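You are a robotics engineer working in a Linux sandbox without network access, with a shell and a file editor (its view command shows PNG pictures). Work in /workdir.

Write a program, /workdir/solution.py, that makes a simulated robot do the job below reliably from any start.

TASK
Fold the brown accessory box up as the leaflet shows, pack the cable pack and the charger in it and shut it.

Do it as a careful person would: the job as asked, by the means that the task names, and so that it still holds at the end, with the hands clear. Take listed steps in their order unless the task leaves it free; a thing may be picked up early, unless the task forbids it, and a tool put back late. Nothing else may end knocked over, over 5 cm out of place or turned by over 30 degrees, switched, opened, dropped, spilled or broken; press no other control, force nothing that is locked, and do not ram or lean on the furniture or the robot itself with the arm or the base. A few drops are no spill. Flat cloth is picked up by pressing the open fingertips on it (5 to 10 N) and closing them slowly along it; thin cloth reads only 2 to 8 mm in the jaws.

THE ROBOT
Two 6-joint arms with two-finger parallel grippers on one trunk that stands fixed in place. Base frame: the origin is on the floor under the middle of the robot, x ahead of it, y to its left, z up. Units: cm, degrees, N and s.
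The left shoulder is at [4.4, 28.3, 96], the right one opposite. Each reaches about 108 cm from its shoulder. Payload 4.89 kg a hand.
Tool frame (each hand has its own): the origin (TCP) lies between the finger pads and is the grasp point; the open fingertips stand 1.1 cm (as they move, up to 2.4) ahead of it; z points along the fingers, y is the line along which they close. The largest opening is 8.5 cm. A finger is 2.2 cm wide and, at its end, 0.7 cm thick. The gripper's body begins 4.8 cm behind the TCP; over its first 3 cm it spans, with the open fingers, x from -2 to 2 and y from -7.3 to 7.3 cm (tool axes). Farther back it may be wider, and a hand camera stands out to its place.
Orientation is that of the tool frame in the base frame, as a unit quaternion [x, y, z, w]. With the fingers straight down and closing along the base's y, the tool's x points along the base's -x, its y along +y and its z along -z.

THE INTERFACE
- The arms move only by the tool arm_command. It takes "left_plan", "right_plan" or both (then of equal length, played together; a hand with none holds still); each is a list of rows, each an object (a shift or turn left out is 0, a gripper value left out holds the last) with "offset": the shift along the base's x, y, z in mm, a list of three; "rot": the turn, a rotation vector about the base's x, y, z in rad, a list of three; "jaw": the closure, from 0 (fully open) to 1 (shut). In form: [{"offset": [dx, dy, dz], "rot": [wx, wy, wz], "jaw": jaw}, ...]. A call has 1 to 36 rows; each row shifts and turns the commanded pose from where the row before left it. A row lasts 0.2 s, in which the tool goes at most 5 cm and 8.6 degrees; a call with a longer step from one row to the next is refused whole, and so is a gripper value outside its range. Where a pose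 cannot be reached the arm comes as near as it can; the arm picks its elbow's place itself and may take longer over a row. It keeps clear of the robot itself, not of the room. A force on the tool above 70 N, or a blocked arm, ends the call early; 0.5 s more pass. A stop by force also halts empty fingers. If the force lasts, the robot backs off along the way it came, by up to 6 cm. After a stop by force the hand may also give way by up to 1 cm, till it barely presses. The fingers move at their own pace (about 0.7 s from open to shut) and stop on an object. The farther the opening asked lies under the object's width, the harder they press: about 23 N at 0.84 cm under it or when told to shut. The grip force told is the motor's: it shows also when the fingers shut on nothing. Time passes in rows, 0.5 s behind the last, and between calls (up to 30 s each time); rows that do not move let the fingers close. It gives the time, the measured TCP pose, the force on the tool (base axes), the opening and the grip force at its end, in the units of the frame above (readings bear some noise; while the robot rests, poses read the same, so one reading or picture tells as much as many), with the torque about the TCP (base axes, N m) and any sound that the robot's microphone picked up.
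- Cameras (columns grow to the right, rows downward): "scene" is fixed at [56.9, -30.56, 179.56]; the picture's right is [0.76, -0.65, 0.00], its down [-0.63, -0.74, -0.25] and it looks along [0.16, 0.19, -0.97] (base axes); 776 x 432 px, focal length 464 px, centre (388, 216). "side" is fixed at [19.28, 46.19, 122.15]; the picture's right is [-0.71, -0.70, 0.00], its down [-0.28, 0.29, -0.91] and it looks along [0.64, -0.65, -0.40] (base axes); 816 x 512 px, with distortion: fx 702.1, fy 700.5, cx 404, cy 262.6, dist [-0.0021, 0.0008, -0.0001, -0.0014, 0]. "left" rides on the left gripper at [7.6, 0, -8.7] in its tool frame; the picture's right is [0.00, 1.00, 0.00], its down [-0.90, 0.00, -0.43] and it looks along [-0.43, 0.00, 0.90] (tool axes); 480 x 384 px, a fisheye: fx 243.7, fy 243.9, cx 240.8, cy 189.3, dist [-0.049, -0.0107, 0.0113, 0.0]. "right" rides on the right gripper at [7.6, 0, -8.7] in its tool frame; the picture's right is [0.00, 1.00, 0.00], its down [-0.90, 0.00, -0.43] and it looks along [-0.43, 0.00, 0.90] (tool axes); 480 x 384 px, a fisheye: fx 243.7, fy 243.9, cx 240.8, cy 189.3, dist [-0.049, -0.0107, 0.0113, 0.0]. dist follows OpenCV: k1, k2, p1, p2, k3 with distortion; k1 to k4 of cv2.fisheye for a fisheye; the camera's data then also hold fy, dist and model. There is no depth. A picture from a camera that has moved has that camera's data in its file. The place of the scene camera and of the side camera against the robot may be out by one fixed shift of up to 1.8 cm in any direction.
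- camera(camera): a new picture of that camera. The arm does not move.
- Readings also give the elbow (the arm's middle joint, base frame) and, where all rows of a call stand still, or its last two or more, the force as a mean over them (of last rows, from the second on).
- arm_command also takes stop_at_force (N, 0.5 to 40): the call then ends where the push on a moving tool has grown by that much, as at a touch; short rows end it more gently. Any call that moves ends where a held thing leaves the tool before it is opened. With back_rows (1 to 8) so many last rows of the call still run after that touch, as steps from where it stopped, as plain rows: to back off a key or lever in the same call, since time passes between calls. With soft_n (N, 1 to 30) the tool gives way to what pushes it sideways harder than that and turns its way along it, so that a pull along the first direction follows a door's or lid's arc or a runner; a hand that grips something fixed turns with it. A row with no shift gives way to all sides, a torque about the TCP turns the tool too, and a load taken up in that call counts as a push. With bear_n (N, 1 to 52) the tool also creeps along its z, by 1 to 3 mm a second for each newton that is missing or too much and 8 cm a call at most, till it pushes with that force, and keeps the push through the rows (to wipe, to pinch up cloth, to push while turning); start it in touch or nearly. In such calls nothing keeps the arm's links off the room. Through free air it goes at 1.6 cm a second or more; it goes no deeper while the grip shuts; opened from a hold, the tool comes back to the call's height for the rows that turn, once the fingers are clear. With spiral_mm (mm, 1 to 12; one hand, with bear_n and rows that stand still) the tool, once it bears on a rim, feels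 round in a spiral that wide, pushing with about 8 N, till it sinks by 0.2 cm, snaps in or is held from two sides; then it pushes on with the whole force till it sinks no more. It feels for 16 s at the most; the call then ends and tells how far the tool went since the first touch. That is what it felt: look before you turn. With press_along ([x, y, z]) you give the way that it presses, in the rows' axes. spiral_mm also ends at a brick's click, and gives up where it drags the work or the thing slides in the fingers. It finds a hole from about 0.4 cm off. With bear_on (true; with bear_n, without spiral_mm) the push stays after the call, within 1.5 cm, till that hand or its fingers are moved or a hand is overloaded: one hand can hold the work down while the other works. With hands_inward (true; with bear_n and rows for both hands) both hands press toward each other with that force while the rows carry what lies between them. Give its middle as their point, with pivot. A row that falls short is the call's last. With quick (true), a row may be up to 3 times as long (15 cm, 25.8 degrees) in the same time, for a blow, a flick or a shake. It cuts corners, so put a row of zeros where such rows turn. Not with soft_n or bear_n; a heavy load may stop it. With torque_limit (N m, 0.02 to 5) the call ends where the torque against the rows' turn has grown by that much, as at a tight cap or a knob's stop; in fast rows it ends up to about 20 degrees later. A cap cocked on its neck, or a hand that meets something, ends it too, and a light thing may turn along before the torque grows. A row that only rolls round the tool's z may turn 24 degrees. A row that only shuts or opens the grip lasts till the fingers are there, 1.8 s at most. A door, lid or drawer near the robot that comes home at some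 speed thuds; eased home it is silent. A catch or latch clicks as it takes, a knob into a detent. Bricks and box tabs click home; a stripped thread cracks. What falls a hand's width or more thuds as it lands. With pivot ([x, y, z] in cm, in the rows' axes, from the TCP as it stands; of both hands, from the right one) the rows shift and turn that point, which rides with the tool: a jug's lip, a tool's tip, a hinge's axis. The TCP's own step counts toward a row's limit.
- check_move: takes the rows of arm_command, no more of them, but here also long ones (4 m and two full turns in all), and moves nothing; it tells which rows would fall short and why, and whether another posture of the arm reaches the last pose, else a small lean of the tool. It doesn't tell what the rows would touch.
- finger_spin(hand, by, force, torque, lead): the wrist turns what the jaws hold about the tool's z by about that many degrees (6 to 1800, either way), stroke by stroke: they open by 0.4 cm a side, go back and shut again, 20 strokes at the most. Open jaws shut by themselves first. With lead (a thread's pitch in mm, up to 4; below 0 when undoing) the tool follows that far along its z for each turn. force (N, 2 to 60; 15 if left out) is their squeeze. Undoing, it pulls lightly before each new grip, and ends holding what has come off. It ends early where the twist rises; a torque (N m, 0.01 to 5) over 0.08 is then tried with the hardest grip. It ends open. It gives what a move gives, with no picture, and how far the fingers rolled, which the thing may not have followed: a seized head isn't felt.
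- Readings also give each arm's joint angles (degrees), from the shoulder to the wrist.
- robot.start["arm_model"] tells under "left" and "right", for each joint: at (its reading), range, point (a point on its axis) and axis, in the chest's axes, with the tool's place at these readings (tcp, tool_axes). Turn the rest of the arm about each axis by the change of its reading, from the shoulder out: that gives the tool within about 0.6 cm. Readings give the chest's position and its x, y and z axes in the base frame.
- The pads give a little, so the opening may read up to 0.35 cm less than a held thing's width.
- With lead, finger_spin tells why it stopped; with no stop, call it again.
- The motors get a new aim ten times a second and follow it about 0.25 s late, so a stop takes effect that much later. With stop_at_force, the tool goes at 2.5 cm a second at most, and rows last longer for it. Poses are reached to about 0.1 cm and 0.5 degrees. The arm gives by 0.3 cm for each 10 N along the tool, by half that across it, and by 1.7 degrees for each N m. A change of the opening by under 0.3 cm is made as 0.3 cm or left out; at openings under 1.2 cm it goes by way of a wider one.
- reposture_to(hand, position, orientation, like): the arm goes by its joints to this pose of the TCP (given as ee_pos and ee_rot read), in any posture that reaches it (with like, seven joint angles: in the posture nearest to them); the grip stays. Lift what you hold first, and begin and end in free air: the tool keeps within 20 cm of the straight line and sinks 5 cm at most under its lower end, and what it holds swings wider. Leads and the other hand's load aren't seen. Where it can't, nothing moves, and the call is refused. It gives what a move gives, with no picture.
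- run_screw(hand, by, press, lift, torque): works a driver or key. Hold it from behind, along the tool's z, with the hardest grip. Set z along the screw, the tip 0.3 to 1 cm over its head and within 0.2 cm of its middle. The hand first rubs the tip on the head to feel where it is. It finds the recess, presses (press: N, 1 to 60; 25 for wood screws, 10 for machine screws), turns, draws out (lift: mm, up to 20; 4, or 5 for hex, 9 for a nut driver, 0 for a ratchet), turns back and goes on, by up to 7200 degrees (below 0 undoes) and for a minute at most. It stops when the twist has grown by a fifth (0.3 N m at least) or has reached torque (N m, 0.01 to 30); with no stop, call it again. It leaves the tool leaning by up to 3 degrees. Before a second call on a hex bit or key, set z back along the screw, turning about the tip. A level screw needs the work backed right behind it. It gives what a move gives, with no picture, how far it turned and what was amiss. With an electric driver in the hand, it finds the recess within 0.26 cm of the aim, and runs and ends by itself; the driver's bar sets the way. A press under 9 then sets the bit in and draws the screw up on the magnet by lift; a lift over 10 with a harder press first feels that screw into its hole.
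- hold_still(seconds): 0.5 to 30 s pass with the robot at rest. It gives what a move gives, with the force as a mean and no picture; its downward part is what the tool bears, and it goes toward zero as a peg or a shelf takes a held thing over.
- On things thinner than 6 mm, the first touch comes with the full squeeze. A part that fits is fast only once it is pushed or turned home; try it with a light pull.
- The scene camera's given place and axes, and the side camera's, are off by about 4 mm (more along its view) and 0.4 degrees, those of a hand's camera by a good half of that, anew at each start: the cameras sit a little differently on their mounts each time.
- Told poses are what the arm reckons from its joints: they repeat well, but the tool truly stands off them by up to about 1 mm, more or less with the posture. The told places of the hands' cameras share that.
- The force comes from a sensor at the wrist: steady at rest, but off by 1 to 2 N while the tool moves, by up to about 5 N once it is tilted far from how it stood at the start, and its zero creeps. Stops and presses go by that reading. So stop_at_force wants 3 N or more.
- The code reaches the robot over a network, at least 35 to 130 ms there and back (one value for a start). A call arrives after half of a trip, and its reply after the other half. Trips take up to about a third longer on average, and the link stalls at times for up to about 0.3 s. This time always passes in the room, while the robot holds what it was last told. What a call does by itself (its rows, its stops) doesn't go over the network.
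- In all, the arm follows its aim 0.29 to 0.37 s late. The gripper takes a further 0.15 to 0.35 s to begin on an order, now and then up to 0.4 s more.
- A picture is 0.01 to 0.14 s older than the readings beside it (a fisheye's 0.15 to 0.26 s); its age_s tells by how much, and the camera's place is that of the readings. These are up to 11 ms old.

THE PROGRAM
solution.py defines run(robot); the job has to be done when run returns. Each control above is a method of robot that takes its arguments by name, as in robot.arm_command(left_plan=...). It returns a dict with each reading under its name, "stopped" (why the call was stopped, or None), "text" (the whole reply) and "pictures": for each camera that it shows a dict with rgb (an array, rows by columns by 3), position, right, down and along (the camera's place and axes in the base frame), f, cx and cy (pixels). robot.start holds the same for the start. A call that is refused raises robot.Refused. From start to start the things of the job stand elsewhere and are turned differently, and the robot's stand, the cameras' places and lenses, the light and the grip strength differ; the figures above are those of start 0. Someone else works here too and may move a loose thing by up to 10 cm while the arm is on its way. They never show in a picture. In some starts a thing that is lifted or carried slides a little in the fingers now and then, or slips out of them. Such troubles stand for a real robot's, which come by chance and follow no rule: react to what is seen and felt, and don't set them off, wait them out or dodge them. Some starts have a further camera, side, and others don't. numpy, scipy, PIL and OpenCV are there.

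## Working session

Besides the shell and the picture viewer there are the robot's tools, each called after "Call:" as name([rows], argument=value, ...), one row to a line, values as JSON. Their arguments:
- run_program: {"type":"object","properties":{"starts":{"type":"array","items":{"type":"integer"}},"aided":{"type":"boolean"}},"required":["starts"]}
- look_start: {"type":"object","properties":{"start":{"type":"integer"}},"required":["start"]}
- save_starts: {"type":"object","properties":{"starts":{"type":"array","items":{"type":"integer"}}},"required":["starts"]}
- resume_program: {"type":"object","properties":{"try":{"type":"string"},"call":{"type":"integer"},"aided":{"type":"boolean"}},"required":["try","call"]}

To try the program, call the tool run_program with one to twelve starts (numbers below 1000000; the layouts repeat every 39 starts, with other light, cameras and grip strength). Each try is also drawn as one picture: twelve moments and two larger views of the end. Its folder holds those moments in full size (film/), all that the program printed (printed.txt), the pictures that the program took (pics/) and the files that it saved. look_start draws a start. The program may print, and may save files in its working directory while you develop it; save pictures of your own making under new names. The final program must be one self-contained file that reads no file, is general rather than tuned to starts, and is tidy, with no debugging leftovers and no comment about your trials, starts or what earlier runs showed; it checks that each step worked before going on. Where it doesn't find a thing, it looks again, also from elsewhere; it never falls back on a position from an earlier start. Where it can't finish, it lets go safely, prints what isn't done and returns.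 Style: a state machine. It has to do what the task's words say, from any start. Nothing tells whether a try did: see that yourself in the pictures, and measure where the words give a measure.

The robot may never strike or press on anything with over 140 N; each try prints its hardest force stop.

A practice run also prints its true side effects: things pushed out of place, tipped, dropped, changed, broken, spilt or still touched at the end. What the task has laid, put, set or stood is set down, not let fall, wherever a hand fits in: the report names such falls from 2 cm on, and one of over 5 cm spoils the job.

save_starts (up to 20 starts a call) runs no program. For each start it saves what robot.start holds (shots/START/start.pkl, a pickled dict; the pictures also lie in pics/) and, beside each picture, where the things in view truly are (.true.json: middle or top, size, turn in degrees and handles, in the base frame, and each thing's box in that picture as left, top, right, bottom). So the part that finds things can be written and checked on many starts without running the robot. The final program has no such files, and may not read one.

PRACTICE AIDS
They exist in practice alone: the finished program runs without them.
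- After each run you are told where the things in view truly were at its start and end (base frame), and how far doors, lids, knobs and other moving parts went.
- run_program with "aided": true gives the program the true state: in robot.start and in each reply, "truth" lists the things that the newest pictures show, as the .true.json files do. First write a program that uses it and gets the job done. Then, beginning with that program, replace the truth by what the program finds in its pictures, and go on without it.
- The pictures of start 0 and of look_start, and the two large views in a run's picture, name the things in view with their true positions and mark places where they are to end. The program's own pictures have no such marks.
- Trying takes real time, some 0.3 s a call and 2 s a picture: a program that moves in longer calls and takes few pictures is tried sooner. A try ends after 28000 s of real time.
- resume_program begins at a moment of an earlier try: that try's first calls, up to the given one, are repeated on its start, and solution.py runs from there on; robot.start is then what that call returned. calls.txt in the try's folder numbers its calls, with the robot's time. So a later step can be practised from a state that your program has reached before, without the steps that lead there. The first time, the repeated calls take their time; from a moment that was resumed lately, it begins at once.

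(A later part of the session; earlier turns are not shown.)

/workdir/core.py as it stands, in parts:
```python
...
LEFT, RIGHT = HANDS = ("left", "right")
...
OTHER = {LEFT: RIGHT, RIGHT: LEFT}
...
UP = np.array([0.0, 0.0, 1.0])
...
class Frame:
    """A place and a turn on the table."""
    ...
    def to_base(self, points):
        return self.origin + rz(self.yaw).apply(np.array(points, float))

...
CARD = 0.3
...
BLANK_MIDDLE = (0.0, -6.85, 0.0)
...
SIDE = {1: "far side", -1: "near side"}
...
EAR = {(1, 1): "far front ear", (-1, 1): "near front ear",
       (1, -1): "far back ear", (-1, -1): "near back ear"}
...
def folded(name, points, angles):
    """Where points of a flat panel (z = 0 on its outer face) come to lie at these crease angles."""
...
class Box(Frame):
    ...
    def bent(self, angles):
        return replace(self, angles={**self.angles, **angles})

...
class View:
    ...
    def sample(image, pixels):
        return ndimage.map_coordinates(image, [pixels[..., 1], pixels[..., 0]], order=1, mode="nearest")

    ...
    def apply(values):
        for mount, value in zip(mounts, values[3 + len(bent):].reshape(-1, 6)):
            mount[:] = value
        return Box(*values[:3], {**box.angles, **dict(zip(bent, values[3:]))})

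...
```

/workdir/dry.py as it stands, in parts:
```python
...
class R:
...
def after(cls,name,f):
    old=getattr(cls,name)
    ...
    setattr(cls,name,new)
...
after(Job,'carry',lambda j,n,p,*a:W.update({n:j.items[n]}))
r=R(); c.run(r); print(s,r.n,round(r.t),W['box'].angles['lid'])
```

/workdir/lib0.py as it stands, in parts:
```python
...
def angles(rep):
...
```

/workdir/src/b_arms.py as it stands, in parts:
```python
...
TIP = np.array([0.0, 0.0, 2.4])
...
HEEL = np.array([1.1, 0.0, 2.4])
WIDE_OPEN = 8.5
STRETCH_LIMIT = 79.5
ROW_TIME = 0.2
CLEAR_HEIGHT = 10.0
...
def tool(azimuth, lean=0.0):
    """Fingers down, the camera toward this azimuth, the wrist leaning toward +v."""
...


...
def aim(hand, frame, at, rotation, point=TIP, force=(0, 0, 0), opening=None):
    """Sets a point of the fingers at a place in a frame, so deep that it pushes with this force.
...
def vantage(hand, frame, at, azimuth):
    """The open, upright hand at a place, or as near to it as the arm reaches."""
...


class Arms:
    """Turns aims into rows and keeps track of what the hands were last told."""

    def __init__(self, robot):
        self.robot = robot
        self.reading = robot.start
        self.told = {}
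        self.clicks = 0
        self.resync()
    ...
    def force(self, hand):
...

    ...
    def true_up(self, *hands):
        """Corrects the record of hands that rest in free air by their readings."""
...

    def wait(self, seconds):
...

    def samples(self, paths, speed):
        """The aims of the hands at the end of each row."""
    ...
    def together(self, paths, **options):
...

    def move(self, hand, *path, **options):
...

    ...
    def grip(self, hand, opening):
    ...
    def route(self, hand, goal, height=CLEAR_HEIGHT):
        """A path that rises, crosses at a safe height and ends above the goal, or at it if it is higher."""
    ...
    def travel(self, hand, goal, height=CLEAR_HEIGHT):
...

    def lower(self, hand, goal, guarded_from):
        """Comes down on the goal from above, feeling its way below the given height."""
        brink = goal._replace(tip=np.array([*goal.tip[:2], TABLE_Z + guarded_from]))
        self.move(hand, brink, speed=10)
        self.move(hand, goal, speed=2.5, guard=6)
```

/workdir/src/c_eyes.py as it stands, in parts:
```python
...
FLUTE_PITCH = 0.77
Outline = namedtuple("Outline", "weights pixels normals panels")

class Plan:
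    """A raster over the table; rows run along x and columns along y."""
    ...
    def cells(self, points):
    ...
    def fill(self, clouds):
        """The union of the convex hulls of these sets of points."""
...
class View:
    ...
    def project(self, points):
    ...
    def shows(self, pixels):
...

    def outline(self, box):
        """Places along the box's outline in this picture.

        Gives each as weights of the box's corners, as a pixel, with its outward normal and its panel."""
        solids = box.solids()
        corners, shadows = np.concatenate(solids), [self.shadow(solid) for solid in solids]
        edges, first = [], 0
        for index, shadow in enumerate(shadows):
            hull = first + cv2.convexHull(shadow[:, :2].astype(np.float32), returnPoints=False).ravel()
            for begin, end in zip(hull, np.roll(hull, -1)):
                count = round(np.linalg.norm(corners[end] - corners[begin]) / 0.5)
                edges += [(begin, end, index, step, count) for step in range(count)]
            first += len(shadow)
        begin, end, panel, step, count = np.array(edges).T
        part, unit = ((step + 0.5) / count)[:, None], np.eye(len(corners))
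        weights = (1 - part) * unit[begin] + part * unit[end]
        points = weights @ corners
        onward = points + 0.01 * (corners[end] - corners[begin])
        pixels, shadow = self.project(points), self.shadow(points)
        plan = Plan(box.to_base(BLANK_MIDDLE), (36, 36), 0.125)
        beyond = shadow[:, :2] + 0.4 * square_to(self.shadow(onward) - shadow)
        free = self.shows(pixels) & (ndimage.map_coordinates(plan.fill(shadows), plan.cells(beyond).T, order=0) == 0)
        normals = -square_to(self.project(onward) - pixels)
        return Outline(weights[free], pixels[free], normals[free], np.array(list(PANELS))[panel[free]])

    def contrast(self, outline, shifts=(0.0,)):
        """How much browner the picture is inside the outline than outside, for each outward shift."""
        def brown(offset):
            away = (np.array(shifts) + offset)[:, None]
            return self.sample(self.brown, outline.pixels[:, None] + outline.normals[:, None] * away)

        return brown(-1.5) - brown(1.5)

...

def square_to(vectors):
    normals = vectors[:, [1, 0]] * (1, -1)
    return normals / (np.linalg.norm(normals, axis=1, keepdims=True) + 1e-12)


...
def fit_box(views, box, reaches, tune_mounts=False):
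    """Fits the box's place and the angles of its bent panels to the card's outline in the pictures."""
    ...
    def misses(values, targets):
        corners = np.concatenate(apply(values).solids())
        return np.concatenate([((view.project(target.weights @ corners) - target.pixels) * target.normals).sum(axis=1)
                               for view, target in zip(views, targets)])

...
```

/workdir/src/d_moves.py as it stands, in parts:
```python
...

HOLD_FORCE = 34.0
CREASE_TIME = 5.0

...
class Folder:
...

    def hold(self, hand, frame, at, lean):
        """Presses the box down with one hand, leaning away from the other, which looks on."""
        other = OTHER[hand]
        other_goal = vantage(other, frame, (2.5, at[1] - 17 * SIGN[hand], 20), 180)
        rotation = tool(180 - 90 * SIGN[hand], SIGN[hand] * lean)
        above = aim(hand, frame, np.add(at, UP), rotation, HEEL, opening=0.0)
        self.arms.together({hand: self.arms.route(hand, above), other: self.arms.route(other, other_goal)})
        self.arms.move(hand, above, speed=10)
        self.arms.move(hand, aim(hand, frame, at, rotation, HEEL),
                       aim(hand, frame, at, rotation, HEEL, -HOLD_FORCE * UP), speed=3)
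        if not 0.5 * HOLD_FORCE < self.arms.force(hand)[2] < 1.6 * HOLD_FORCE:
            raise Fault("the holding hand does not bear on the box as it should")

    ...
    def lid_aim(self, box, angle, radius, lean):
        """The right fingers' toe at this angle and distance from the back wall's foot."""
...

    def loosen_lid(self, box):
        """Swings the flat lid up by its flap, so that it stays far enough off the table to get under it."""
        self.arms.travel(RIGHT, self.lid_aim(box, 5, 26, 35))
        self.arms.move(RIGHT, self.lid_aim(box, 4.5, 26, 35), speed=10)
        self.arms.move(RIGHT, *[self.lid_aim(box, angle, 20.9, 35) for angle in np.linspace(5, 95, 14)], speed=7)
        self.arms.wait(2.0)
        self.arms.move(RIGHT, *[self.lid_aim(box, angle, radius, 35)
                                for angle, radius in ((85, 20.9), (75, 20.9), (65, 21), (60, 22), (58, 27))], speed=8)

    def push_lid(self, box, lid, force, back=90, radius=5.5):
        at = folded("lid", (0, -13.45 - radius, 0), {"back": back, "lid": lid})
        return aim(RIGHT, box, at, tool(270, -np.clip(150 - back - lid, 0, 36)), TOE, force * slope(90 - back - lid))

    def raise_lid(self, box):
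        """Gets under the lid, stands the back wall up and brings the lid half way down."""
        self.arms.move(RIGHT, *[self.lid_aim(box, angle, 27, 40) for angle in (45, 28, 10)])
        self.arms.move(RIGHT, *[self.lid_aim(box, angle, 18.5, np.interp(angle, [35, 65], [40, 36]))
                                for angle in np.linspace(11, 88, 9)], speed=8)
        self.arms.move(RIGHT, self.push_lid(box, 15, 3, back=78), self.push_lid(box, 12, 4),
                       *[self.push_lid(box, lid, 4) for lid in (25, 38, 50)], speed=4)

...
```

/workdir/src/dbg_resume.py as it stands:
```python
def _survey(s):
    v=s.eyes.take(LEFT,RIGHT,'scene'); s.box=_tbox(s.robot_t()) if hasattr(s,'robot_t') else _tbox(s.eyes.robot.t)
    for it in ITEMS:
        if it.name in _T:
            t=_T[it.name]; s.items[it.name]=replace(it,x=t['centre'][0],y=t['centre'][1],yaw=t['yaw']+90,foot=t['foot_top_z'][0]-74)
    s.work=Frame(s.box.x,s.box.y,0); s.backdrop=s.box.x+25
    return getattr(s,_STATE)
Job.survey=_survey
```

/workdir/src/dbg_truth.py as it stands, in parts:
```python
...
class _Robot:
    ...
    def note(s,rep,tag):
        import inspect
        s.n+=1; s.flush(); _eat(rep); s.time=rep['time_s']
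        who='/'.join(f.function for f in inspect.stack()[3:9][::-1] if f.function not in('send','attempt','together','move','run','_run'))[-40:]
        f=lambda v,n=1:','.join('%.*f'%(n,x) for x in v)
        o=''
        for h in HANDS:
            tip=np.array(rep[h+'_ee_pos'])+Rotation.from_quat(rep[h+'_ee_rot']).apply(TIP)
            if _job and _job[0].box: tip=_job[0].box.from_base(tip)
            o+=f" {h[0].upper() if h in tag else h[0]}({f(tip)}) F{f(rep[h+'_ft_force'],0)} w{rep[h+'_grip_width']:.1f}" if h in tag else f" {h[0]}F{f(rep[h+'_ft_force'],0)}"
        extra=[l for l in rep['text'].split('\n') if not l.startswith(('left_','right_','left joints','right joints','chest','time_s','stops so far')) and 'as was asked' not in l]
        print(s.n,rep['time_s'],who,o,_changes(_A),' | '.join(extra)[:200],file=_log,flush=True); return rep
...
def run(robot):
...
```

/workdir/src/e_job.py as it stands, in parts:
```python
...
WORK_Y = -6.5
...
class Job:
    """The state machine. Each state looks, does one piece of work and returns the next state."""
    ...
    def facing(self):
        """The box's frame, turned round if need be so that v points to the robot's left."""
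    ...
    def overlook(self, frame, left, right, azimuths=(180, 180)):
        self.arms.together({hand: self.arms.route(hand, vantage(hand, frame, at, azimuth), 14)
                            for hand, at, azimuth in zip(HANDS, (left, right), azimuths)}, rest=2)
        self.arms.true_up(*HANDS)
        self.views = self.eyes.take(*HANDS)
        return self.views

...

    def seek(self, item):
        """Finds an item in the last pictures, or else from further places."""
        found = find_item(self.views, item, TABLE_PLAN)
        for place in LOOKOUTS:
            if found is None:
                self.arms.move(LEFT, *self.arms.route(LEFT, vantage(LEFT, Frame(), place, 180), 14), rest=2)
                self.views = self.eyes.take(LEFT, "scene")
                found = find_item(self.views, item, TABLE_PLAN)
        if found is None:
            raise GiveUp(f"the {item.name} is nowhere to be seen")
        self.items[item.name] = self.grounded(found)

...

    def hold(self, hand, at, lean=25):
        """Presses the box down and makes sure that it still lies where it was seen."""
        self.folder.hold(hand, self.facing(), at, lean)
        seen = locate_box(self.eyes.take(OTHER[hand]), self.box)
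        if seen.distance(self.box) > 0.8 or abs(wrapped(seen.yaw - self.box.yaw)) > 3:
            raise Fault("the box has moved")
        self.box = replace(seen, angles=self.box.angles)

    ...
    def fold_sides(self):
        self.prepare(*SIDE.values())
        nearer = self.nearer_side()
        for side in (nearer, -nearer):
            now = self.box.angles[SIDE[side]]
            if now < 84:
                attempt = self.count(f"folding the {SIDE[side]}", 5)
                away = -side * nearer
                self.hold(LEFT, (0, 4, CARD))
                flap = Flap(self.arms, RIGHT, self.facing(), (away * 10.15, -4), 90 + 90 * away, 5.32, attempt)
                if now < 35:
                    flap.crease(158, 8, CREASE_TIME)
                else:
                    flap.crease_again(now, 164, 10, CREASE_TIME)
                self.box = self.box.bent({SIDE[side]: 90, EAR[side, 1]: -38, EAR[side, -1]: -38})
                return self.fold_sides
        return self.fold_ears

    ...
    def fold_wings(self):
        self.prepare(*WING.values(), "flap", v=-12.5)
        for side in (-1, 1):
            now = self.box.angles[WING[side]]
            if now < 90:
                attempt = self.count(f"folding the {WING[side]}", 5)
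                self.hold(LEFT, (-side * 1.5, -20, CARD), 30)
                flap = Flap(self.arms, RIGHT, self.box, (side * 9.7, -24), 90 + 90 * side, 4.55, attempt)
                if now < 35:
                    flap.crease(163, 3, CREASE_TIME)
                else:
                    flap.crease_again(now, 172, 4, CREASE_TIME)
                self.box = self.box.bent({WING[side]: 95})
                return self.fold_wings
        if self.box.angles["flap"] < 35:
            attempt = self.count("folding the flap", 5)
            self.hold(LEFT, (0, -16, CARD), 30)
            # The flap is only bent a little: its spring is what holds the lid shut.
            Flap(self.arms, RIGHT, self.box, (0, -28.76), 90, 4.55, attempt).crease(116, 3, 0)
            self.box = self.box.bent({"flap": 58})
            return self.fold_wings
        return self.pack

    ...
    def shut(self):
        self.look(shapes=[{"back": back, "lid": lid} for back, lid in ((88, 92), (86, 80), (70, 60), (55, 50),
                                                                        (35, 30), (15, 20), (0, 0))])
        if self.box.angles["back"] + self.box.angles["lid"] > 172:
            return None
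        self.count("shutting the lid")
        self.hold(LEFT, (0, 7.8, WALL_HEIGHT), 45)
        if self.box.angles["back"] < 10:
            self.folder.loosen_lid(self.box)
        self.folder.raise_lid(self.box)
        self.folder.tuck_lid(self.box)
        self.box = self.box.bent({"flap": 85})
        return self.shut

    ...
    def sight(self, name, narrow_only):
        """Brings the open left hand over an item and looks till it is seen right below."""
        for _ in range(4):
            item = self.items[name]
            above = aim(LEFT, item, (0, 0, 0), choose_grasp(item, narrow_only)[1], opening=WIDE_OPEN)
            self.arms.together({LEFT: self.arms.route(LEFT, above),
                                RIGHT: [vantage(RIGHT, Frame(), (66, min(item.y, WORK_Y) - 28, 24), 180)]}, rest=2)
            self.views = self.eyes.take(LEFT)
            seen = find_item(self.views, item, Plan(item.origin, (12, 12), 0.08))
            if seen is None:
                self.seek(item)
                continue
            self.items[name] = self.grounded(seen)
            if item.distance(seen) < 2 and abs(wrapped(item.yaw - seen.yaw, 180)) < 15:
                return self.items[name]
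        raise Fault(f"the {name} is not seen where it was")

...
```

Call:
run_program(starts=[0,2], aided=true)

```text
start 0: the program ran to its end; ended at 886 s after 362 calls; force stops 0; side effects: none; picture: runs/040_start0/film.png
truly, at the start (base frame, cm): brown accessory box middle [82.8, -26.2, 74.1], turned 173.0 degrees; cable pack middle [85.7, 13.0, 75.0], turned -83.0 degrees; brown accessory box inside top [82.8, -26.3, 74.3], turned 173.0 degrees; charger middle [70.9, 13.4, 75.1], turned 25.0 degrees; brown accessory box right back ear middle [68.7, -35.2, 74.1], turned to 0.0 degrees (shut 90.0, open 0.0); brown accessory box right lid wing middle [68.4, -45.9, 74.1], turned to 0.0 degrees (shut 90.0, open 0.0); brown accessory box right side middle [70.1, -24.5, 74.1], turned to 0.0 degrees (shut 90.0, open 0.0); brown accessory box back wall middle [81.4, -36.9, 74.1], turned to -0.0 degrees (shut 90.0, open 0.0); brown accessory box lid middle [80.1, -47.1, 74.1], turned to 0.0 degrees (shut 90.0, open 0.0); brown accessory box right front ear middle [71.5, -13.8, 74.1], turned to -0.0 degrees (shut 90.0, open 0.0); brown accessory box lid flap middle [78.8, -56.9, 74.1], turned to 0.0 degrees (shut 90.0, open 0.0); brown accessory box front wall middle [84.2, -15.4, 74.1], turned to -0.0 degrees (shut 90.0, open 0.0); brown accessory box left lid wing middle [91.7, -49.0, 74.1], turned to 0.0 degrees (shut 90.0, open 0.0); brown accessory box wall top middle [84.6, -12.5, 74.1], turned to -0.0 degrees (shut 90.0, open 0.0); brown accessory box left back ear middle [94.1, -38.5, 74.1], turned to 0.0 degrees (shut 90.0, open 0.0)
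truly, at the end (base frame, cm): brown accessory box middle [74.3, -6.4, 74.1], turned 180.0 degrees; cable pack middle [71.6, -6.9, 75.3], turned 180.0 degrees; brown accessory box inside top [74.3, -6.6, 74.3], turned 180.0 degrees; charger middle [78.6, -6.7, 75.4], turned 90.0 degrees; brown accessory box wall top middle [74.4, 1.4, 79.4], turned to 94.8 degrees (shut 90.0, open 0.0); brown accessory box front wall middle [74.4, 1.8, 76.8], turned to 89.5 degrees (shut 90.0, open 0.0); brown accessory box inner wall middle [74.4, 1.1, 76.8], turned to 84.4 degrees (shut 90.0, open 0.0); brown accessory box left back ear middle [81.5, -14.6, 76.8], turned to 83.4 degrees (shut 90.0, open 0.0); brown accessory box left front ear middle [81.6, 1.4, 76.8], turned to 89.6 degrees (shut 90.0, open 0.0); brown accessory box right back ear middle [67.0, -14.5, 76.8], turned to 84.7 degrees (shut 90.0, open 0.0); brown accessory box right front ear middle [67.1, 1.5, 76.8], turned to 89.6 degrees (shut 90.0, open 0.0); brown accessory box back wall middle [74.2, -17.2, 74.3], turned to 2.6 degrees (shut 90.0, open 0.0); brown accessory box left lid wing middle [83.6, -27.5, 77.7], turned to 97.2 degrees (shut 90.0, open 0.0); brown accessory box lid middle [74.2, -27.4, 75.7], turned to 7.2 degrees (shut 90.0, open 0.0); brown accessory box left side middle [84.5, -6.5, 76.8], turned to 89.8 degrees (shut 90.0, open 0.0); brown accessory box right lid wing middle [64.7, -27.4, 77.7], turned to 97.1 degrees (shut 90.0, open 0.0)
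truly, parts that move: brown accessory box right back ear turns from 90 (shut) to 0 (open) degrees: 0 at the start, -67.4 to 145.3 on the way, 84.7 at the end; brown accessory box right lid wing turns from 90 (shut) to 0 (open) degrees: 0 at the start, 0 to 165.3 on the way, 97.1 at the end; brown accessory box right side turns from 90 (shut) to 0 (open) degrees: 0 at the start, 0 to 157.5 on the way, 90 at the end; brown accessory box back wall turns from 90 (shut) to 0 (open) degrees: -0 at the start, -0.2 to 4.8 on the way, 2.6 at the end; brown accessory box lid turns from 90 (shut) to 0 (open) degrees: 0 at the start, -0.1 to 7.2 on the way, 7.2 at the end; brown accessory box right front ear turns from 90 (shut) to 0 (open) degrees: -0 at the start, -67.4 to 145.4 on the way, 89.6 at the end; brown accessory box lid flap turns from 90 (shut) to 0 (open) degrees: 0 at the start, 0 to 115.8 on the way, 68.4 at the end; brown accessory box front wall turns from 90 (shut) to 0 (open) degrees: -0 at the start, -0 to 90.4 on the way, 89.5 at the end
fold_sides: the charger is not between the fingers
110 look ERR(-0.02,-0.01,0.1) s0.93 nbe-3
129 look ERR(-0.00,-0.02,0.1) s0.96 fbe-3 nbe-3
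Not done: shutting the lid failed 4 times

start 2: the program ran to its end; ended at 694 s after 288 calls; force stops 1, the hardest at 103 N; side effects: none; picture: runs/040_start2/film.png
truly, at the start (base frame, cm): brown accessory box middle [75.1, -22.2, 74.1], turned -14.0 degrees; cable pack middle [90.9, 21.3, 75.0], turned 145.0 degrees; brown accessory box inside top [75.1, -22.0, 74.3], turned -14.0 degrees; charger middle [65.6, 14.3, 75.1], turned 149.0 degrees; brown accessory box left front ear middle [60.0, -29.5, 74.1], turned to -0.0 degrees (shut 90.0, open 0.0); brown accessory box left side middle [62.7, -19.1, 74.1], turned to 0.0 degrees (shut 90.0, open 0.0); brown accessory box front wall middle [72.4, -32.7, 74.1], turned to -0.0 degrees (shut 90.0, open 0.0); brown accessory box wall top middle [71.7, -35.6, 74.1], turned to -0.0 degrees (shut 90.0, open 0.0); brown accessory box left back ear middle [65.3, -8.7, 74.1], turned to 0.0 degrees (shut 90.0, open 0.0); brown accessory box inner wall middle [71.0, -38.5, 74.1], turned to -0.0 degrees (shut 90.0, open 0.0); brown accessory box back wall middle [77.7, -11.7, 74.1], turned to -0.0 degrees (shut 90.0, open 0.0); brown accessory box left lid wing middle [68.9, 1.5, 74.1], turned to 0.0 degrees (shut 90.0, open 0.0); brown accessory box right front ear middle [84.9, -35.8, 74.1], turned to -0.0 degrees (shut 90.0, open 0.0); brown accessory box right side middle [87.5, -25.4, 74.1], turned to 0.0 degrees (shut 90.0, open 0.0)
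truly, at the end (base frame, cm): brown accessory box middle [69.0, -6.8, 74.1], turned -179.0 degrees; cable pack middle [66.3, -7.1, 75.3], turned 1.0 degrees; brown accessory box inside top [69.0, -6.9, 74.3], turned -179.0 degrees; charger middle [73.4, -6.9, 75.4], turned 91.0 degrees; brown accessory box wall top middle [68.9, 1.1, 79.5], turned to 90.5 degrees (shut 90.0, open 0.0); brown accessory box lid middle [69.1, -7.5, 79.2], turned to 94.4 degrees (shut 90.0, open 0.0); brown accessory box back wall middle [69.2, -15.0, 76.8], turned to 87.8 degrees (shut 90.0, open 0.0); brown accessory box front wall middle [68.9, 1.4, 76.8], turned to 89.5 degrees (shut 90.0, open 0.0); brown accessory box inner wall middle [68.9, 0.7, 76.8], turned to 88.8 degrees (shut 90.0, open 0.0); brown accessory box left back ear middle [76.4, -14.5, 76.8], turned to 89.5 degrees (shut 90.0, open 0.0); brown accessory box lid flap middle [68.9, 0.2, 76.7], turned to 85.4 degrees (shut 90.0, open 0.0); brown accessory box left front ear middle [76.2, 1.2, 76.8], turned to 89.6 degrees (shut 90.0, open 0.0); brown accessory box right back ear middle [61.9, -14.7, 76.8], turned to 89.5 degrees (shut 90.0, open 0.0); brown accessory box right front ear middle [61.7, 1.0, 76.8], turned to 89.6 degrees (shut 90.0, open 0.0); brown accessory box left lid wing middle [78.5, -7.1, 77.1], turned to 96.1 degrees (shut 90.0, open 0.0); brown accessory box left side middle [79.2, -6.6, 76.8], turned to 89.6 degrees (shut 90.0, open 0.0)
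truly, parts that move: brown accessory box left front ear turns from 90 (shut) to 0 (open) degrees: -0 at the start, -72 to 144.3 on the way, 89.6 at the end; brown accessory box left side turns from 90 (shut) to 0 (open) degrees: 0 at the start, 0 to 158.9 on the way, 89.6 at the end; brown accessory box front wall turns from 90 (shut) to 0 (open) degrees: -0 at the start, -0 to 90.3 on the way, 89.5 at the end; brown accessory box wall top turns from 90 (shut) to 0 (open) degrees: -0 at the start, -0 to 98.1 on the way, 90.5 at the end; brown accessory box left back ear turns from 90 (shut) to 0 (open) degrees: 0 at the start, -71.9 to 144.9 on the way, 89.5 at the end; brown accessory box inner wall turns from 90 (shut) to 0 (open) degrees: -0 at the start, -0 to 109.2 on the way, 88.8 at the end; brown accessory box back wall turns from 90 (shut) to 0 (open) degrees: -0 at the start, -0.2 to 90.5 on the way, 87.8 at the end; brown accessory box left lid wing turns from 90 (shut) to 0 (open) degrees: 0 at the start, 0 to 165.4 on the way, 96.1 at the end
fold_sides: stopped in row 13 (right hand): the force on the tool passed its limit at 103 N (the readings are from after the stop) (hand on the other arm); the commanded pose is now the measured one
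209 held ERR(-0.14,-0.08,0.1) s1.00 
223 held ERR(-0.12,-0.13,0.0) s1.00 
288 look ERR(-0.21,-0.06,-0.3) s0.92
```

```bash
cd /workdir && grep -n -B6 -A6 "stopped in row 13" runs/040_start2/log.txt | cut -c1-170; echo; sed -n 14,26p runs/040_start0/log.txt | cut -c1-170; echo; grep -A16 -m1 "shut/hold" runs/040_start0/log.txt | cut -c1-170
```

```text
45-57 112.3 slide_box/drag/lower  lF0,-1,0 R(10.1,0.0,6.5) F-0,-1,-0 w4.0  
46-58 114.8 slide_box/drag/lower  lF0,-1,0 R(10.2,0.0,2.2) F0,-1,-0 w4.0  
47-59 116.7 slide_box/drag/grip  lF0,-1,0 R(10.1,0.0,2.2) F0,-1,0 w0.3 fs=90 
48-60 124.7 prepare/slide_box/drag  lF-0,0,0 R(16.8,-16.7,2.3) F-0,-1,-1 w0.3 box=(58.1,-11.0,-119.0,0) 
49-61 129.8 prepare/slide_box/drag  lF-0,-0,1 R(-0.1,-16.4,2.3) F-1,-1,-0 w0.3 box=(68.9,-6.6,-180.0,0) 
50-62 131.8 slide_box/drag/grip  lF-0,0,0 R(-0.1,-16.4,2.2) F0,-1,-0 w3.5  
51:63 135.1 prepare/look/look/overlook  L(0.9,8.3,21.8) F-3,-1,1 w8.5 R(6.7,-5.2,17.5) F-0,-0,-0 w8.5  stopped in row 13 (right hand): the force on the tool passed its li
52-64 136.2 <module>/let_go  L(0.9,8.3,19.9) F-6,-4,3 w8.5 R(7.1,-4.9,19.4) F5,2,-3 w8.5  
53-65 138.7 prepare/look/look/overlook  L(2.6,10.6,20.9) F-0,-0,-0 w8.5 R(2.7,-10.1,20.5) F0,-1,-1 w8.5  
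54-67 138.7 look fs=90 box=(68.9,-6.6,-180.0,0) ERR(0.01,-0.02,0.0) s0.92 
55-68 144.3 fold_sides/hold/hold/hold  L(0.1,3.0,10.0) F-1,0,-0 w0.0 R(2.5,-13.0,20.1) F-0,-1,-1 w8.5  
56-69 146.0 hold/hold/hold  L(-0.0,3.0,1.8) F0,1,0 w0.0 rF-0,-1,-1  
57-70 147.7 hold/hold/hold  L(0.0,3.1,0.7) F-1,-1,34 w0.0 rF-0,-1,-1  

23 35.5 prepare/put_aside/carry/sight  L(-2.3,39.1,10.0) F0,-0,0 w8.5 R(-15.6,-10.4,24.0) F0,0,0 w8.5  
25 37.1 put_aside/carry/travel  L(-2.1,39.2,10.0) F0,0,0 w6.4 rF1,0,0  
26 38.6 put_aside/carry/lower  L(-2.2,39.2,3.0) F0,0,0 w6.4 rF0,0,1  
27 40.5 put_aside/carry/lower  L(-2.2,39.2,0.3) F1,-1,1 w6.4 rF1,0,0  
28 43.0 put_aside/carry/grip  L(-2.2,39.2,0.3) F-2,-0,4 w4.5 rF1,0,0  
29 44.9 prepare/put_aside/carry  L(-6.0,49.3,3.2) F-0,-1,-0 w4.5 rF1,0,0 cab=(83.3,23.5,78.0,-90.0,0) 
30 45.8 put_aside/carry/lower  L(-6.0,49.3,2.2) F0,-1,0 w4.5 rF1,1,0 cab=(83.3,23.5,77.0,-90.0,0) 
31 47.2 put_aside/carry/lower  L(-6.0,49.3,0.6) F0,-0,0 w4.5 rF0,1,0 cab=(83.3,23.5,75.3,-90.0,0) 
32 48.7 fold_sides/prepare/put_aside/carry  L(-6.0,49.3,0.3) F-0,-0,1 w4.5 rF0,0,0 cab=(83.2,23.5,75.0,-90.0,0) 
33 50.4 put_aside/carry/grip  L(-6.0,49.3,0.3) F0,-0,0 w5.6 rF0,0,0  
34 54.3 prepare/look/look/overlook  L(-9.8,17.1,21.0) F0,0,0 w8.5 R(2.5,-10.5,21.0) F0,0,1 w8.5  
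36 54.3 look cab=(83.2,23.5,75.0,-90.0,0) ERR(-0.01,0.01,0.1) s0.93 
37 59.5 prepare/put_aside/carry/sight  L(-10.8,33.5,10.0) F0,-0,0 w8.5 R(-15.6,-10.4,24.0) F0,0,-0 w8.5  

274 620.9 shut/hold/hold/hold  L(0.0,7.0,10.1) F-0,1,-1 w0.0 R(2.5,-9.1,20.0) F1,0,0 w8.5  
275 622.0 hold/hold/hold  L(0.0,7.0,7.5) F-0,1,-0 w0.0 rF1,0,0  
276 623.7 hold/hold/hold  L(-0.0,7.0,6.3) F-1,-1,30 w0.0 rF1,0,0 top=92 inner=87 cha=(78.6,-6.9,75.5,90.0,0) 
277 623.7 held top=92 inner=87 cha=(78.6,-6.9,75.5,90.0,0) ERR(-0.02,-0.01,-0.1) s1.00 
278 627.2 shut/loosen_lid/travel  lF-0,-0,30 R(-0.1,-34.9,10.1) F1,1,0 w2.0 top=93 inner=86 
279 628.9 shut/loosen_lid  lF-1,-1,30 R(-0.0,-34.9,1.6) F1,0,1 w2.0 top=94 
280 635.6 shut/loosen_lid  lF-1,-1,30 R(-0.1,-7.2,20.4) F2,-0,0 w2.0 inner=85 back=4 lid=4 fbe=84 
281 638.1 <module>/shut/loosen_lid  lF-0,-1,30 rF1,-0,0  
282 641.8 shut/loosen_lid  lF-0,-1,30 R(-0.1,-23.3,22.4) F1,0,-0 w2.0  
283 643.9 shut/raise_lid  lF-0,-1,30 R(-0.1,-35.5,4.2) F1,0,0 w2.0 cha=(78.6,-6.9,75.4,90.0,0) 
284 649.0 shut/raise_lid  lF0,-2,30 R(-0.1,-9.6,18.0) F2,-0,0 w2.0 back=2 fbe=83 cha=(78.6,-6.9,75.5,90.0,0) 
285 653.5 shut/raise_lid  lF-0,-2,29 R(-0.1,-5.0,8.8) F1,0,0 w2.0  
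286 654.7 shut/tuck_lid  L(-0.2,7.1,7.4) F-0,0,-1 w0.0 rF1,0,0 cha=(78.6,-6.9,75.4,90.0,0) 
287 657.2 shut/tuck_lid  L(0.0,5.2,16.6) F-1,0,-1 w0.0 rF1,1,0  
288 659.1 shut/tuck_lid  L(0.0,7.0,14.2) F-0,-0,-1 w0.0 rF1,1,0  
289 664.6 shut/tuck_lid  L(-0.0,8.0,5.8) F-1,-0,-1 w0.0 R(-0.1,-3.8,6.5) F0,0,0 w2.0  
290 666.6 shut/tuck_lid  L(-0.1,9.9,6.1) F-0,-0,-1 w0.0 R(-0.0,-3.7,6.0) F1,1,0 w2.0  
```

```bash
cd /workdir && sed -n 26,36p runs/040_start0/log.txt | cut -c1-170; grep -n "flap=" runs/040_start0/log.txt runs/040_start2/log.txt | cut -c1-170 | head -14; grep -n "top=\|click" runs/040_start0/log.txt | cut -c1-190 | head -24
```

```text
37 59.5 prepare/put_aside/carry/sight  L(-10.8,33.5,10.0) F0,-0,0 w8.5 R(-15.6,-10.4,24.0) F0,0,-0 w8.5  
39 61.1 put_aside/carry/travel  L(-10.8,33.8,10.0) F0,-0,1 w6.3 rF0,0,-0  
40 62.6 put_aside/carry/lower  L(-10.8,33.8,3.3) F-0,-1,0 w6.3 rF1,0,0  
41 64.7 put_aside/carry/lower  L(-10.8,33.8,0.2) F-0,-0,1 w6.3 rF1,-0,0  
42 66.4 put_aside/carry/grip  L(-10.8,33.8,0.2) F0,-0,1 w4.4 rF0,-0,-0 cha=(76.5,8.5,75.2,24.0,0) 
43 69.1 prepare/put_aside/carry  L(-17.8,47.7,3.2) F0,-1,-0 w4.4 rF0,0,0 cha=(71.5,23.5,78.2,90.0,0) 
44 70.0 put_aside/carry/lower  L(-17.9,47.8,2.2) F-0,-0,-0 w4.4 rF1,0,-0 cha=(71.5,23.5,77.2,90.0,0) 
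45 71.4 put_aside/carry/lower  L(-17.8,47.8,0.6) F0,-1,-0 w4.4 rF0,1,0 cha=(71.6,23.5,75.5,90.0,0) 
46 72.9 fold_sides/prepare/put_aside/carry  L(-17.8,47.8,0.2) F0,-1,1 w4.4 rF1,0,-0 cha=(71.6,23.5,75.2,90.0,0) 
47 74.6 put_aside/carry/grip  L(-17.8,47.8,0.2) F-0,-1,1 w5.4 rF1,0,-0 cha=(71.6,23.5,75.1,90.0,0) 
48 78.5 prepare/look/look/overlook  L(-9.7,17.1,21.0) F0,-0,0 w8.5 R(2.5,-10.5,20.9) F0,0,0 w8.5  
runs/040_start0/log.txt:208:234 547.5 fold_wings/crease/lift  lF-0,0,29 R(0.0,-33.4,2.7) F1,-6,1 w2.0 flap=39 
runs/040_start0/log.txt:209:235 550.8 fold_wings/crease  lF-0,0,30 R(0.1,-28.5,3.1) F2,-2,3 w2.0 flap=116 
runs/040_start0/log.txt:210:236 553.1 fold_wings/crease/let_back  lF-0,1,30 R(-0.0,-33.4,10.0) F1,0,-0 w2.0 flap=59 
runs/040_start0/log.txt:212:239 557.7 look flap=59 ERR(0.01,0.01,0.0) s0.97 
runs/040_start0/log.txt:266:300 692.8 shut/loosen_lid/travel  lF-0,0,30 R(-0.1,-34.9,10.0) F1,0,0 w2.0 inner=84 flap=65 
runs/040_start0/log.txt:282:317 746.1 look inner=84 back=3 lid=6 flap=65 cha=(78.6,-6.8,75.5,90.0,0) ERR(-0.02,0.02,0.0) s0.89 
runs/040_start0/log.txt:287:322 760.8 shut/loosen_lid/travel  lF-0,-0,31 R(-0.1,-34.9,10.1) F2,1,0 w2.0 flap=67 cha=(78.6,-6.8,75.4,90.0,0) 
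runs/040_start0/log.txt:303:339 813.1 look flap=67 box=(74.3,-6.4,180.0,0) cab=(71.6,-6.9,75.3,180.0,0) ERR(-0.06,0.06,0.3) s0.90 
runs/040_start0/log.txt:308:344 829.3 shut/loosen_lid/travel  lF-4,0,31 R(-0.1,-34.8,10.1) F1,0,0 w2.0 flap=68 
runs/040_start0/log.txt:324:361 880.8 look lid=7 flap=68 cha=(78.6,-6.7,75.4,90.0,0) ERR(-0.03,0.04,0.2) s0.89 
runs/040_start2/log.txt:203:227 556.5 fold_wings/crease/lift  lF-2,-1,32 R(-0.1,-33.4,2.9) F1,-8,-0 w1.9 flap=41 
runs/040_start2/log.txt:204:228 559.8 fold_wings/crease  lF-1,-1,32 R(-0.0,-28.5,3.2) F0,-5,1 w2.0 flap=116 
runs/040_start2/log.txt:205:229 562.1 fold_wings/crease/let_back  lF-1,-1,32 R(-0.1,-33.4,10.2) F0,-1,-1 w2.0 flap=60 
runs/040_start2/log.txt:207:232 567.5 look flap=60 ERR(-0.05,0.02,-0.0) s0.98 
136:157 362.3 fold_front/crease_front/lift  L(-0.1,17.7,7.1) F0,2,-1 w2.0 rF0,0,33 front=32 top=9 inner=8 fs=89 ns=90 
137:158 366.0 fold_front/crease_front  L(-0.1,8.8,9.7) F-1,2,0 w2.0 rF0,0,32 front=88 top=7 inner=6 fs=87 ffe=89 ns=88 nfe=89 
138:159 372.3 fold_front/crease_front  L(-0.1,3.8,2.8) F1,-5,3 w2.0 rF0,0,33 front=90 top=98 inner=38 fs=90 ffe=90 ns=90 nfe=90 
140:161 380.9 fold_front/crease_front  L(-0.0,5.0,11.1) F-1,-1,-0 w2.0 rF0,0,32 front=51 top=56 inner=20 ffe=87 nfe=87 
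142:164 385.4 look front=51 top=56 inner=20 fs=90 ffe=87 ns=90 nfe=87 ERR(0.04,0.01,-0.1) s0.96 
153:175 413.8 fold_front/roll_front/close  L(-0.0,6.0,5.1) F-1,2,1 w4.8 rF0,1,33 top=57 
154:176 415.7 fold_front/roll_front/close  L(0.0,6.0,4.0) F-0,1,1 w5.2 rF0,1,32 front=86 top=77 inner=24 ffe=89 nfe=89 
155:177 417.4 fold_front/roll_front/close  L(-0.0,5.9,3.3) F-1,0,2 w4.8 rF0,1,32 front=87 top=86 inner=27 
156:178 419.1 fold_front/roll_front/close  L(-0.0,6.1,2.6) F-1,-1,3 w4.4 rF-1,1,4 front=88 top=95 inner=31 ffe=90 nfe=90 stopped in row 5 (left hand): the held thing left the tool; the comma
158:180 421.2 fold_front/roll_front/close  L(-0.0,6.1,2.7) F-1,1,1 w4.5 rF-1,1,34 top=94 
159:181 422.9 fold_front/roll_front/close  L(0.0,6.5,2.5) F-1,1,6 w3.7 rF-0,1,34 top=97 inner=39 
161:183 426.5 fold_front/roll_front/close  L(0.1,7.1,1.8) F-1,1,6 w2.6 rF-0,1,34 front=90 top=98 inner=60 
162:184 428.2 fold_front/roll_front/close  L(0.1,7.1,1.7) F0,-3,3 w2.6 rF-1,1,34 top=97 inner=61 
163:185 429.8 fold_front/roll_front/close  L(0.1,7.3,1.8) F0,-6,4 w2.2 rF-0,1,34 front=89 top=89 inner=74 
164:186 431.3 fold_front/roll_front/close  L(0.1,7.4,1.8) F0,-8,3 w1.8 rF-1,1,34 top=81 inner=86 
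165:187 433.4 fold_front/roll_front/close  L(0.1,7.5,1.8) F-1,-9,3 w1.6 rF-1,1,34 top=76 inner=95 
166:188 435.3 fold_front/roll_front/close  L(0.1,7.6,1.8) F1,-6,2 w1.3 rF-1,1,34 front=90 top=70 inner=104 
167:189 437.8 fold_front/roll_front/grip  L(0.1,7.7,1.8) F-0,-0,-0 w3.0 rF-1,1,34 top=79 inner=100 
168:190 440.1 fold_front/press_tabs/travel  L(0.0,7.8,8.6) F-1,-0,-0 w0.0 rF-1,1,34 top=80 
170:192 444.6 fold_front/press_tabs  L(-0.1,7.8,5.6) F-5,-1,25 w0.0 rF1,1,33 top=89 inner=90 heard: click, click
172:195 450.0 look front=90 top=89 inner=90 ffe=90 nfe=90 ERR(0.01,0.04,-0.0) s0.97 
243:276 623.7 hold/hold/hold  L(-0.0,7.0,6.3) F-1,-1,30 w0.0 rF1,0,0 top=92 inner=87 cha=(78.6,-6.9,75.5,90.0,0) 
244:277 623.7 held top=92 inner=87 cha=(78.6,-6.9,75.5,90.0,0) ERR(-0.02,-0.01,-0.1) s1.00 
245:278 627.2 shut/loosen_lid/travel  lF-0,-0,30 R(-0.1,-34.9,10.1) F1,1,0 w2.0 top=93 inner=86 
```

```bash
cd /workdir && python - <<'EOF'
p='/workdir/src/b_arms.py'; s=open(p).read()
s=s.replace('''class Arms:''','''def gap(first, second):
    """The room between two hands."""
    centres = [place.tip + place.rotation.apply(HAND_BALLS[:, :3] - TIP) for place in (first, second)]
    radii = HAND_BALLS[:, 3]
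    return np.min(np.linalg.norm(centres[0][:, None] - centres[1], axis=2) - radii[:, None] - radii)


class Arms:''')
s=s.replace('''WIDE_OPEN = 8.5
''','''# Balls (x, y, z, radius) round the fingers, their links, the camera and the wrist.
HAND_BALLS = np.array([(0, 0, 0.5, 2), (0, 4.6, -3, 3.3), (0, -4.6, -3, 3.3), (8, 0, -7.5, 3),
                       (0, 0, -9, 5.5), (0, 0, -16, 5), (0, 0, -24, 6.5)])
WIDE_OPEN = 8.5
''')
s=s.replace('''    def lower(self, hand''','''    def travel_both(self, goals, height=CLEAR_HEIGHT):
        """Brings both hands above their goals: at once, or in the order that keeps them farther apart."""
        def room(paths):
            return min(3.0, *(gap(*sample.values()) for sample in self.samples(paths, 10)))

        routes = {hand: self.route(hand, goals[hand], height) for hand in HANDS}
        in_turn = [{hand: routes[hand], other: [self.told[other]] * len(routes[hand]) + routes[other]}
                   for hand, other in OTHER.items()]
        self.together(max([routes, *in_turn], key=room), rest=2)
        self.true_up(*HANDS)

    def lower(self, hand''')
open(p,'w').write(s)

p='/workdir/src/d_moves.py'; s=open(p).read()
s=s.replace("def hold(self, hand, frame, at, lean):","def hold(self, hand, frame, at, lean, force):").replace("HOLD_FORCE = 34.0\n","")
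s=s.replace("-HOLD_FORCE * UP","-force * UP").replace("0.5 * HOLD_FORCE < self.arms.force(hand)[2] < 1.6 * HOLD_FORCE","0.4 * force < self.arms.force(hand)[2] < force + 20")
s=s.replace("self.arms.together({hand: self.arms.route(hand, above), other: self.arms.route(other, other_goal)})","self.arms.travel_both({hand: above, other: other_goal})")
a=s.index("    def loosen_lid("); b=s.index("    def push_lid(")
s=s[:a]+'''    def loosen_lid(self, box):
        """Swings the flat lid up by its flap, so that it stays far enough off the table to get under it."""
        def pinch(bend, radius=2.0, opening=None):
            flap = np.interp(bend, [0, 36], [65, 50])
            at = folded("flap", (0, -28.76 - radius, CARD / 2), {"back": bend, "lid": bend, "flap": flap})
            return aim(RIGHT, box, at, tool(180, 2 * bend + flap - 90), opening=opening)

        now = (box.angles["back"] + box.angles["lid"]) / 2
        self.arms.travel(RIGHT, pinch(now, 7, 3.0))
        self.arms.move(RIGHT, pinch(now, 6), speed=10)
        self.arms.move(RIGHT, pinch(now), speed=2.5, guard=6)
        self.arms.grip(RIGHT, 0.0)
        self.arms.move(RIGHT, *[pinch(bend) for bend in np.linspace(now, 36, 10)], speed=7)
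        self.arms.wait(CREASE_TIME)
        self.arms.move(RIGHT, *[pinch(bend) for bend in (30, 25, 20)], speed=7)
        self.arms.grip(RIGHT, 3.0)
        self.arms.move(RIGHT, pinch(20, 8), speed=8)

'''+s[b:]
s=s.replace("        self.arms.move(RIGHT, *[self.lid_aim(box, angle, 27, 40) for angle in (45, 28, 10)])",
"        self.arms.move(RIGHT, *[self.lid_aim(box, angle, 27, 40) for angle in (55, 40, 25, 10)])")
open(p,'w').write(s)

p='/workdir/src/e_job.py'; s=open(p).read()
s=s.replace('''        self.arms.together({hand: self.arms.route(hand, vantage(hand, frame, at, azimuth), 14)
                            for hand, at, azimuth in zip(HANDS, (left, right), azimuths)}, rest=2)
        self.arms.true_up(*HANDS)
''','''        self.arms.travel_both({hand: vantage(hand, frame, at, azimuth)
                               for hand, at, azimuth in zip(HANDS, (left, right), azimuths)}, 14)
''')
s=s.replace('''            self.arms.together({LEFT: self.arms.route(LEFT, above),
                                RIGHT: [vantage(RIGHT, Frame(), (66, min(item.y, WORK_Y) - 28, 24), 180)]}, rest=2)
''','''            self.reach_over(above)
''')
s=s.replace('''self.arms.move(LEFT, *self.arms.route(LEFT, vantage(LEFT, Frame(), place, 180), 14), rest=2)''','''self.reach_over(vantage(LEFT, Frame(), place, 180))''')
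s=s.replace('''    def seek(self, item):''','''    def reach_over(self, goal):
        """Brings the left hand above a goal, with the right one out of its way."""
        aside = vantage(RIGHT, Frame(), (66, min(goal.tip[1], WORK_Y) - 28, 24), 180)
        self.arms.travel_both({LEFT: goal, RIGHT: aside})

    def seek(self, item):''')
s=s.replace("def hold(self, hand, at, lean=25):","def hold(self, hand, at, lean=25, force=34):").replace("self.facing(), at, lean)","self.facing(), at, lean, force)")
s=s.replace("WALL_HEIGHT), 45)","WALL_HEIGHT), 45, 20)")
open(p,'w').write(s)

p='/workdir/dry.py'; s=open(p).read()
s=s.replace("r=R(); c.run(r)",'''import inspect
G={}
def watch(a,samples,guard):
    st=dict(a.told); g=99
    for x in samples: st.update(x); g=min(g,gap(*st.values()))
    who='/'.join(f.function for f in inspect.stack()[2:8][::-1] if f.function not in('send','attempt','together','move','run','_run','new'))[-32:]
    if g<3: G[who]=round(min(g,G.get(who,9)),1)
after(Arms,'send',watch)
r=R(); c.run(r)''').replace("W['box'].angles['lid'])","W['box'].angles['lid'],*[f'{k}:{v}' for k,v in G.items()])")
open(p,'w').write(s)
EOF
./build.sh dbg_truth.py dbg_cmp.py; time (for s in 0 2; do python dry.py $s 2>&1 | tail -4 | cut -c1-400 & done; wait)
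```

```text
293 look ERR(-0.18,-0.01,-0.1) s0.93 
0 217 574 93 fold_sides/crease:-0.3 crease/let_back:-1.1 fold_front/crease_front:1.4 fold_front/roll_front:2.8 fold_front/roll_front/close:1.2 roll_front/grip:2.7 fold_front/press_tabs/travel:2.4 fold_front/press_tabs:2.4 fold_wings/crease:-1.2 look/look/overlook/travel_both:2.4
137 look ERR(0.01,-0.00,0.1) s1.00 ffe+3
294 look ERR(-0.24,-0.01,-0.0) s0.94 
2 218 586 93 fold_sides/crease:-0.4 crease/let_back:-1.2 fold_front/crease_front:1.4 fold_front/roll_front:2.8 fold_front/roll_front/close:1.2 roll_front/grip:2.7 fold_front/press_tabs/travel:2.4 fold_front/press_tabs:2.4 fold_wings/crease:-1.3 look/look/overlook/travel_both:2.4
real	2m13.536s
user	4m21.399s
sys	0m1.703s
```

```bash
cd /workdir && python - <<'EOF'
p='/workdir/src/c_eyes.py'; s=open(p).read()
a=s.index("    def outline(self, box):"); b=s.index("    def contrast(self")
s=s[:a]+'''    def outline(self, box):
        """Places along the box's outline: each a part of the way between two corners, with its pixel and normal."""
        solids = box.solids()
        corners, shadows = np.concatenate(solids), [self.shadow(solid) for solid in solids]
        hulls = [first + cv2.convexHull(shadow[:, :2].astype(np.float32), returnPoints=False)
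                 for first, shadow in zip(np.cumsum([0, *map(len, solids)]), shadows)]
        ends = np.concatenate([np.hstack([hull, np.roll(hull, -1)]) for hull in hulls])
        counts = np.rint(np.linalg.norm(corners[ends[:, 1]] - corners[ends[:, 0]], axis=1) / 0.5).astype(int)
        ends = np.repeat(ends, counts, axis=0)
        parts = np.concatenate([(np.arange(count) + 0.5) / count for count in counts])
        points, onward = between(corners, ends, parts), between(corners, ends, parts + 0.01)
        pixels, shadow = self.project(points), self.shadow(points)
        plan = Plan(box.to_base(BLANK_MIDDLE), (36, 36), 0.125)
        beyond = plan.cells(shadow[:, :2] + 0.4 * square_to(self.shadow(onward) - shadow))
        free = self.shows(pixels) & (ndimage.map_coordinates(plan.fill(shadows), beyond.T, order=0) == 0)
        return Outline(ends[free], parts[free], pixels[free], square_to(pixels[free] - self.project(onward[free])))

'''+s[b:]
s=s.replace('"weights pixels normals panels"','"ends parts pixels normals"')
s=s.replace("def square_to(",'''def between(corners, ends, parts):
    return corners[ends[:, 0]] + parts[:, None] * (corners[ends[:, 1]] - corners[ends[:, 0]])


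def square_to(''')
s=s.replace('''        return np.concatenate([((view.project(target.weights @ corners) - target.pixels) * target.normals).sum(axis=1)
                               for view, target in zip(views, targets)])''','''        return np.concatenate([((view.project(between(corners, ends, parts)) - pixels) * normals).sum(axis=1)
                               for view, (ends, parts, pixels, normals) in zip(views, targets)])''')
open(p,'w').write(s)
p='/workdir/src/e_job.py'; s=open(p).read()
s=s.replace("self.hold(LEFT, (0, 4, CARD))","self.hold(LEFT, (0, 4.6, CARD))").replace("1.5, -20, CARD)","1.5, -19.4, CARD)")
open(p,'w').write(s)
EOF
./build.sh dbg_truth.py dbg_cmp.py; export OMP_NUM_THREADS=1 OPENBLAS_NUM_THREADS=1; time (for s in 5 25; do python dry.py $s 2>&1 | tail -1 | cut -c1-400 & done; wait)
echo "_STATE='shut'" > src/dbg_state.py; cat >> src/dbg_resume.py <<'EOF'
def _survey2(s):
    st=_survey(s); s.box=s.box.bent({k:0. for k,v in s.box.angles.items() if abs(v)<3})
    if s.box.angles['front']>80: s.box=s.box.bent({k:90. for k in [*EAR.values(),*SIDE.values(),'top','inner'] if not s.box.angles[k]})
    V=s.overlook(s.facing(),(-3,9,19),(-3,-16,19),(90,270))+s.overlook(s.facing(),(2.5,10.5,21),(2.5,-10.5,21))
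    s.box=fit_box(V,s.box,(8,5,3,3,2),True); return st
Job.survey=_survey2
EOF
./build.sh dbg_truth.py dbg_cmp.py dbg_resume.py dbg_state.py; grep -B4 -m1 "shut/hold" runs/040_start0/log.txt | cut -c1-80
```

```text
5 220 584 93 fold_sides/crease:0.1 crease/let_back:-1.1 fold_front/crease_front:1.3 fold_front/roll_front:2.7 fold_front/roll_front/close:1.2 roll_front/grip:2.7 fold_front/press_tabs/travel:2.4 fold_front/press_tabs:2.4 fold_wings/crease:-1.1 look/look/overlook/travel_both:2.8
25 217 575 93 fold_sides/crease:0.2 crease/let_back:-1.0 fold_front/crease_front:1.4 fold_front/roll_front:2.8 fold_front/roll_front/close:1.2 roll_front/grip:2.7 fold_front/press_tabs/travel:2.5 fold_front/press_tabs:2.4 fold_wings/crease:-1.1 look/look/overlook/travel_both:2.8
268 611.7 prepare/look/look/overlook  L(2.5,10.5,21.1) F-1,-0,-0 w8.5 R(2.5,-10.
270 611.7 look cha=(78.6,-6.9,75.4,90.0,0) ERR(-0.01,0.04,0.0) s0.96 
271 613.9 shut/look/look/overlook  L(2.5,10.5,21.1) F-1,-1,-0 w8.5 R(2.4,-10.4,2
273 613.9 look  ERR(-0.01,0.06,0.0) s0.97 
274 620.9 shut/hold/hold/hold  L(0.0,7.0,10.1) F-0,1,-1 w0.0 R(2.5,-9.1,20.0) F1
real	0m51.007s
user	1m38.477s
sys	0m1.702s
```

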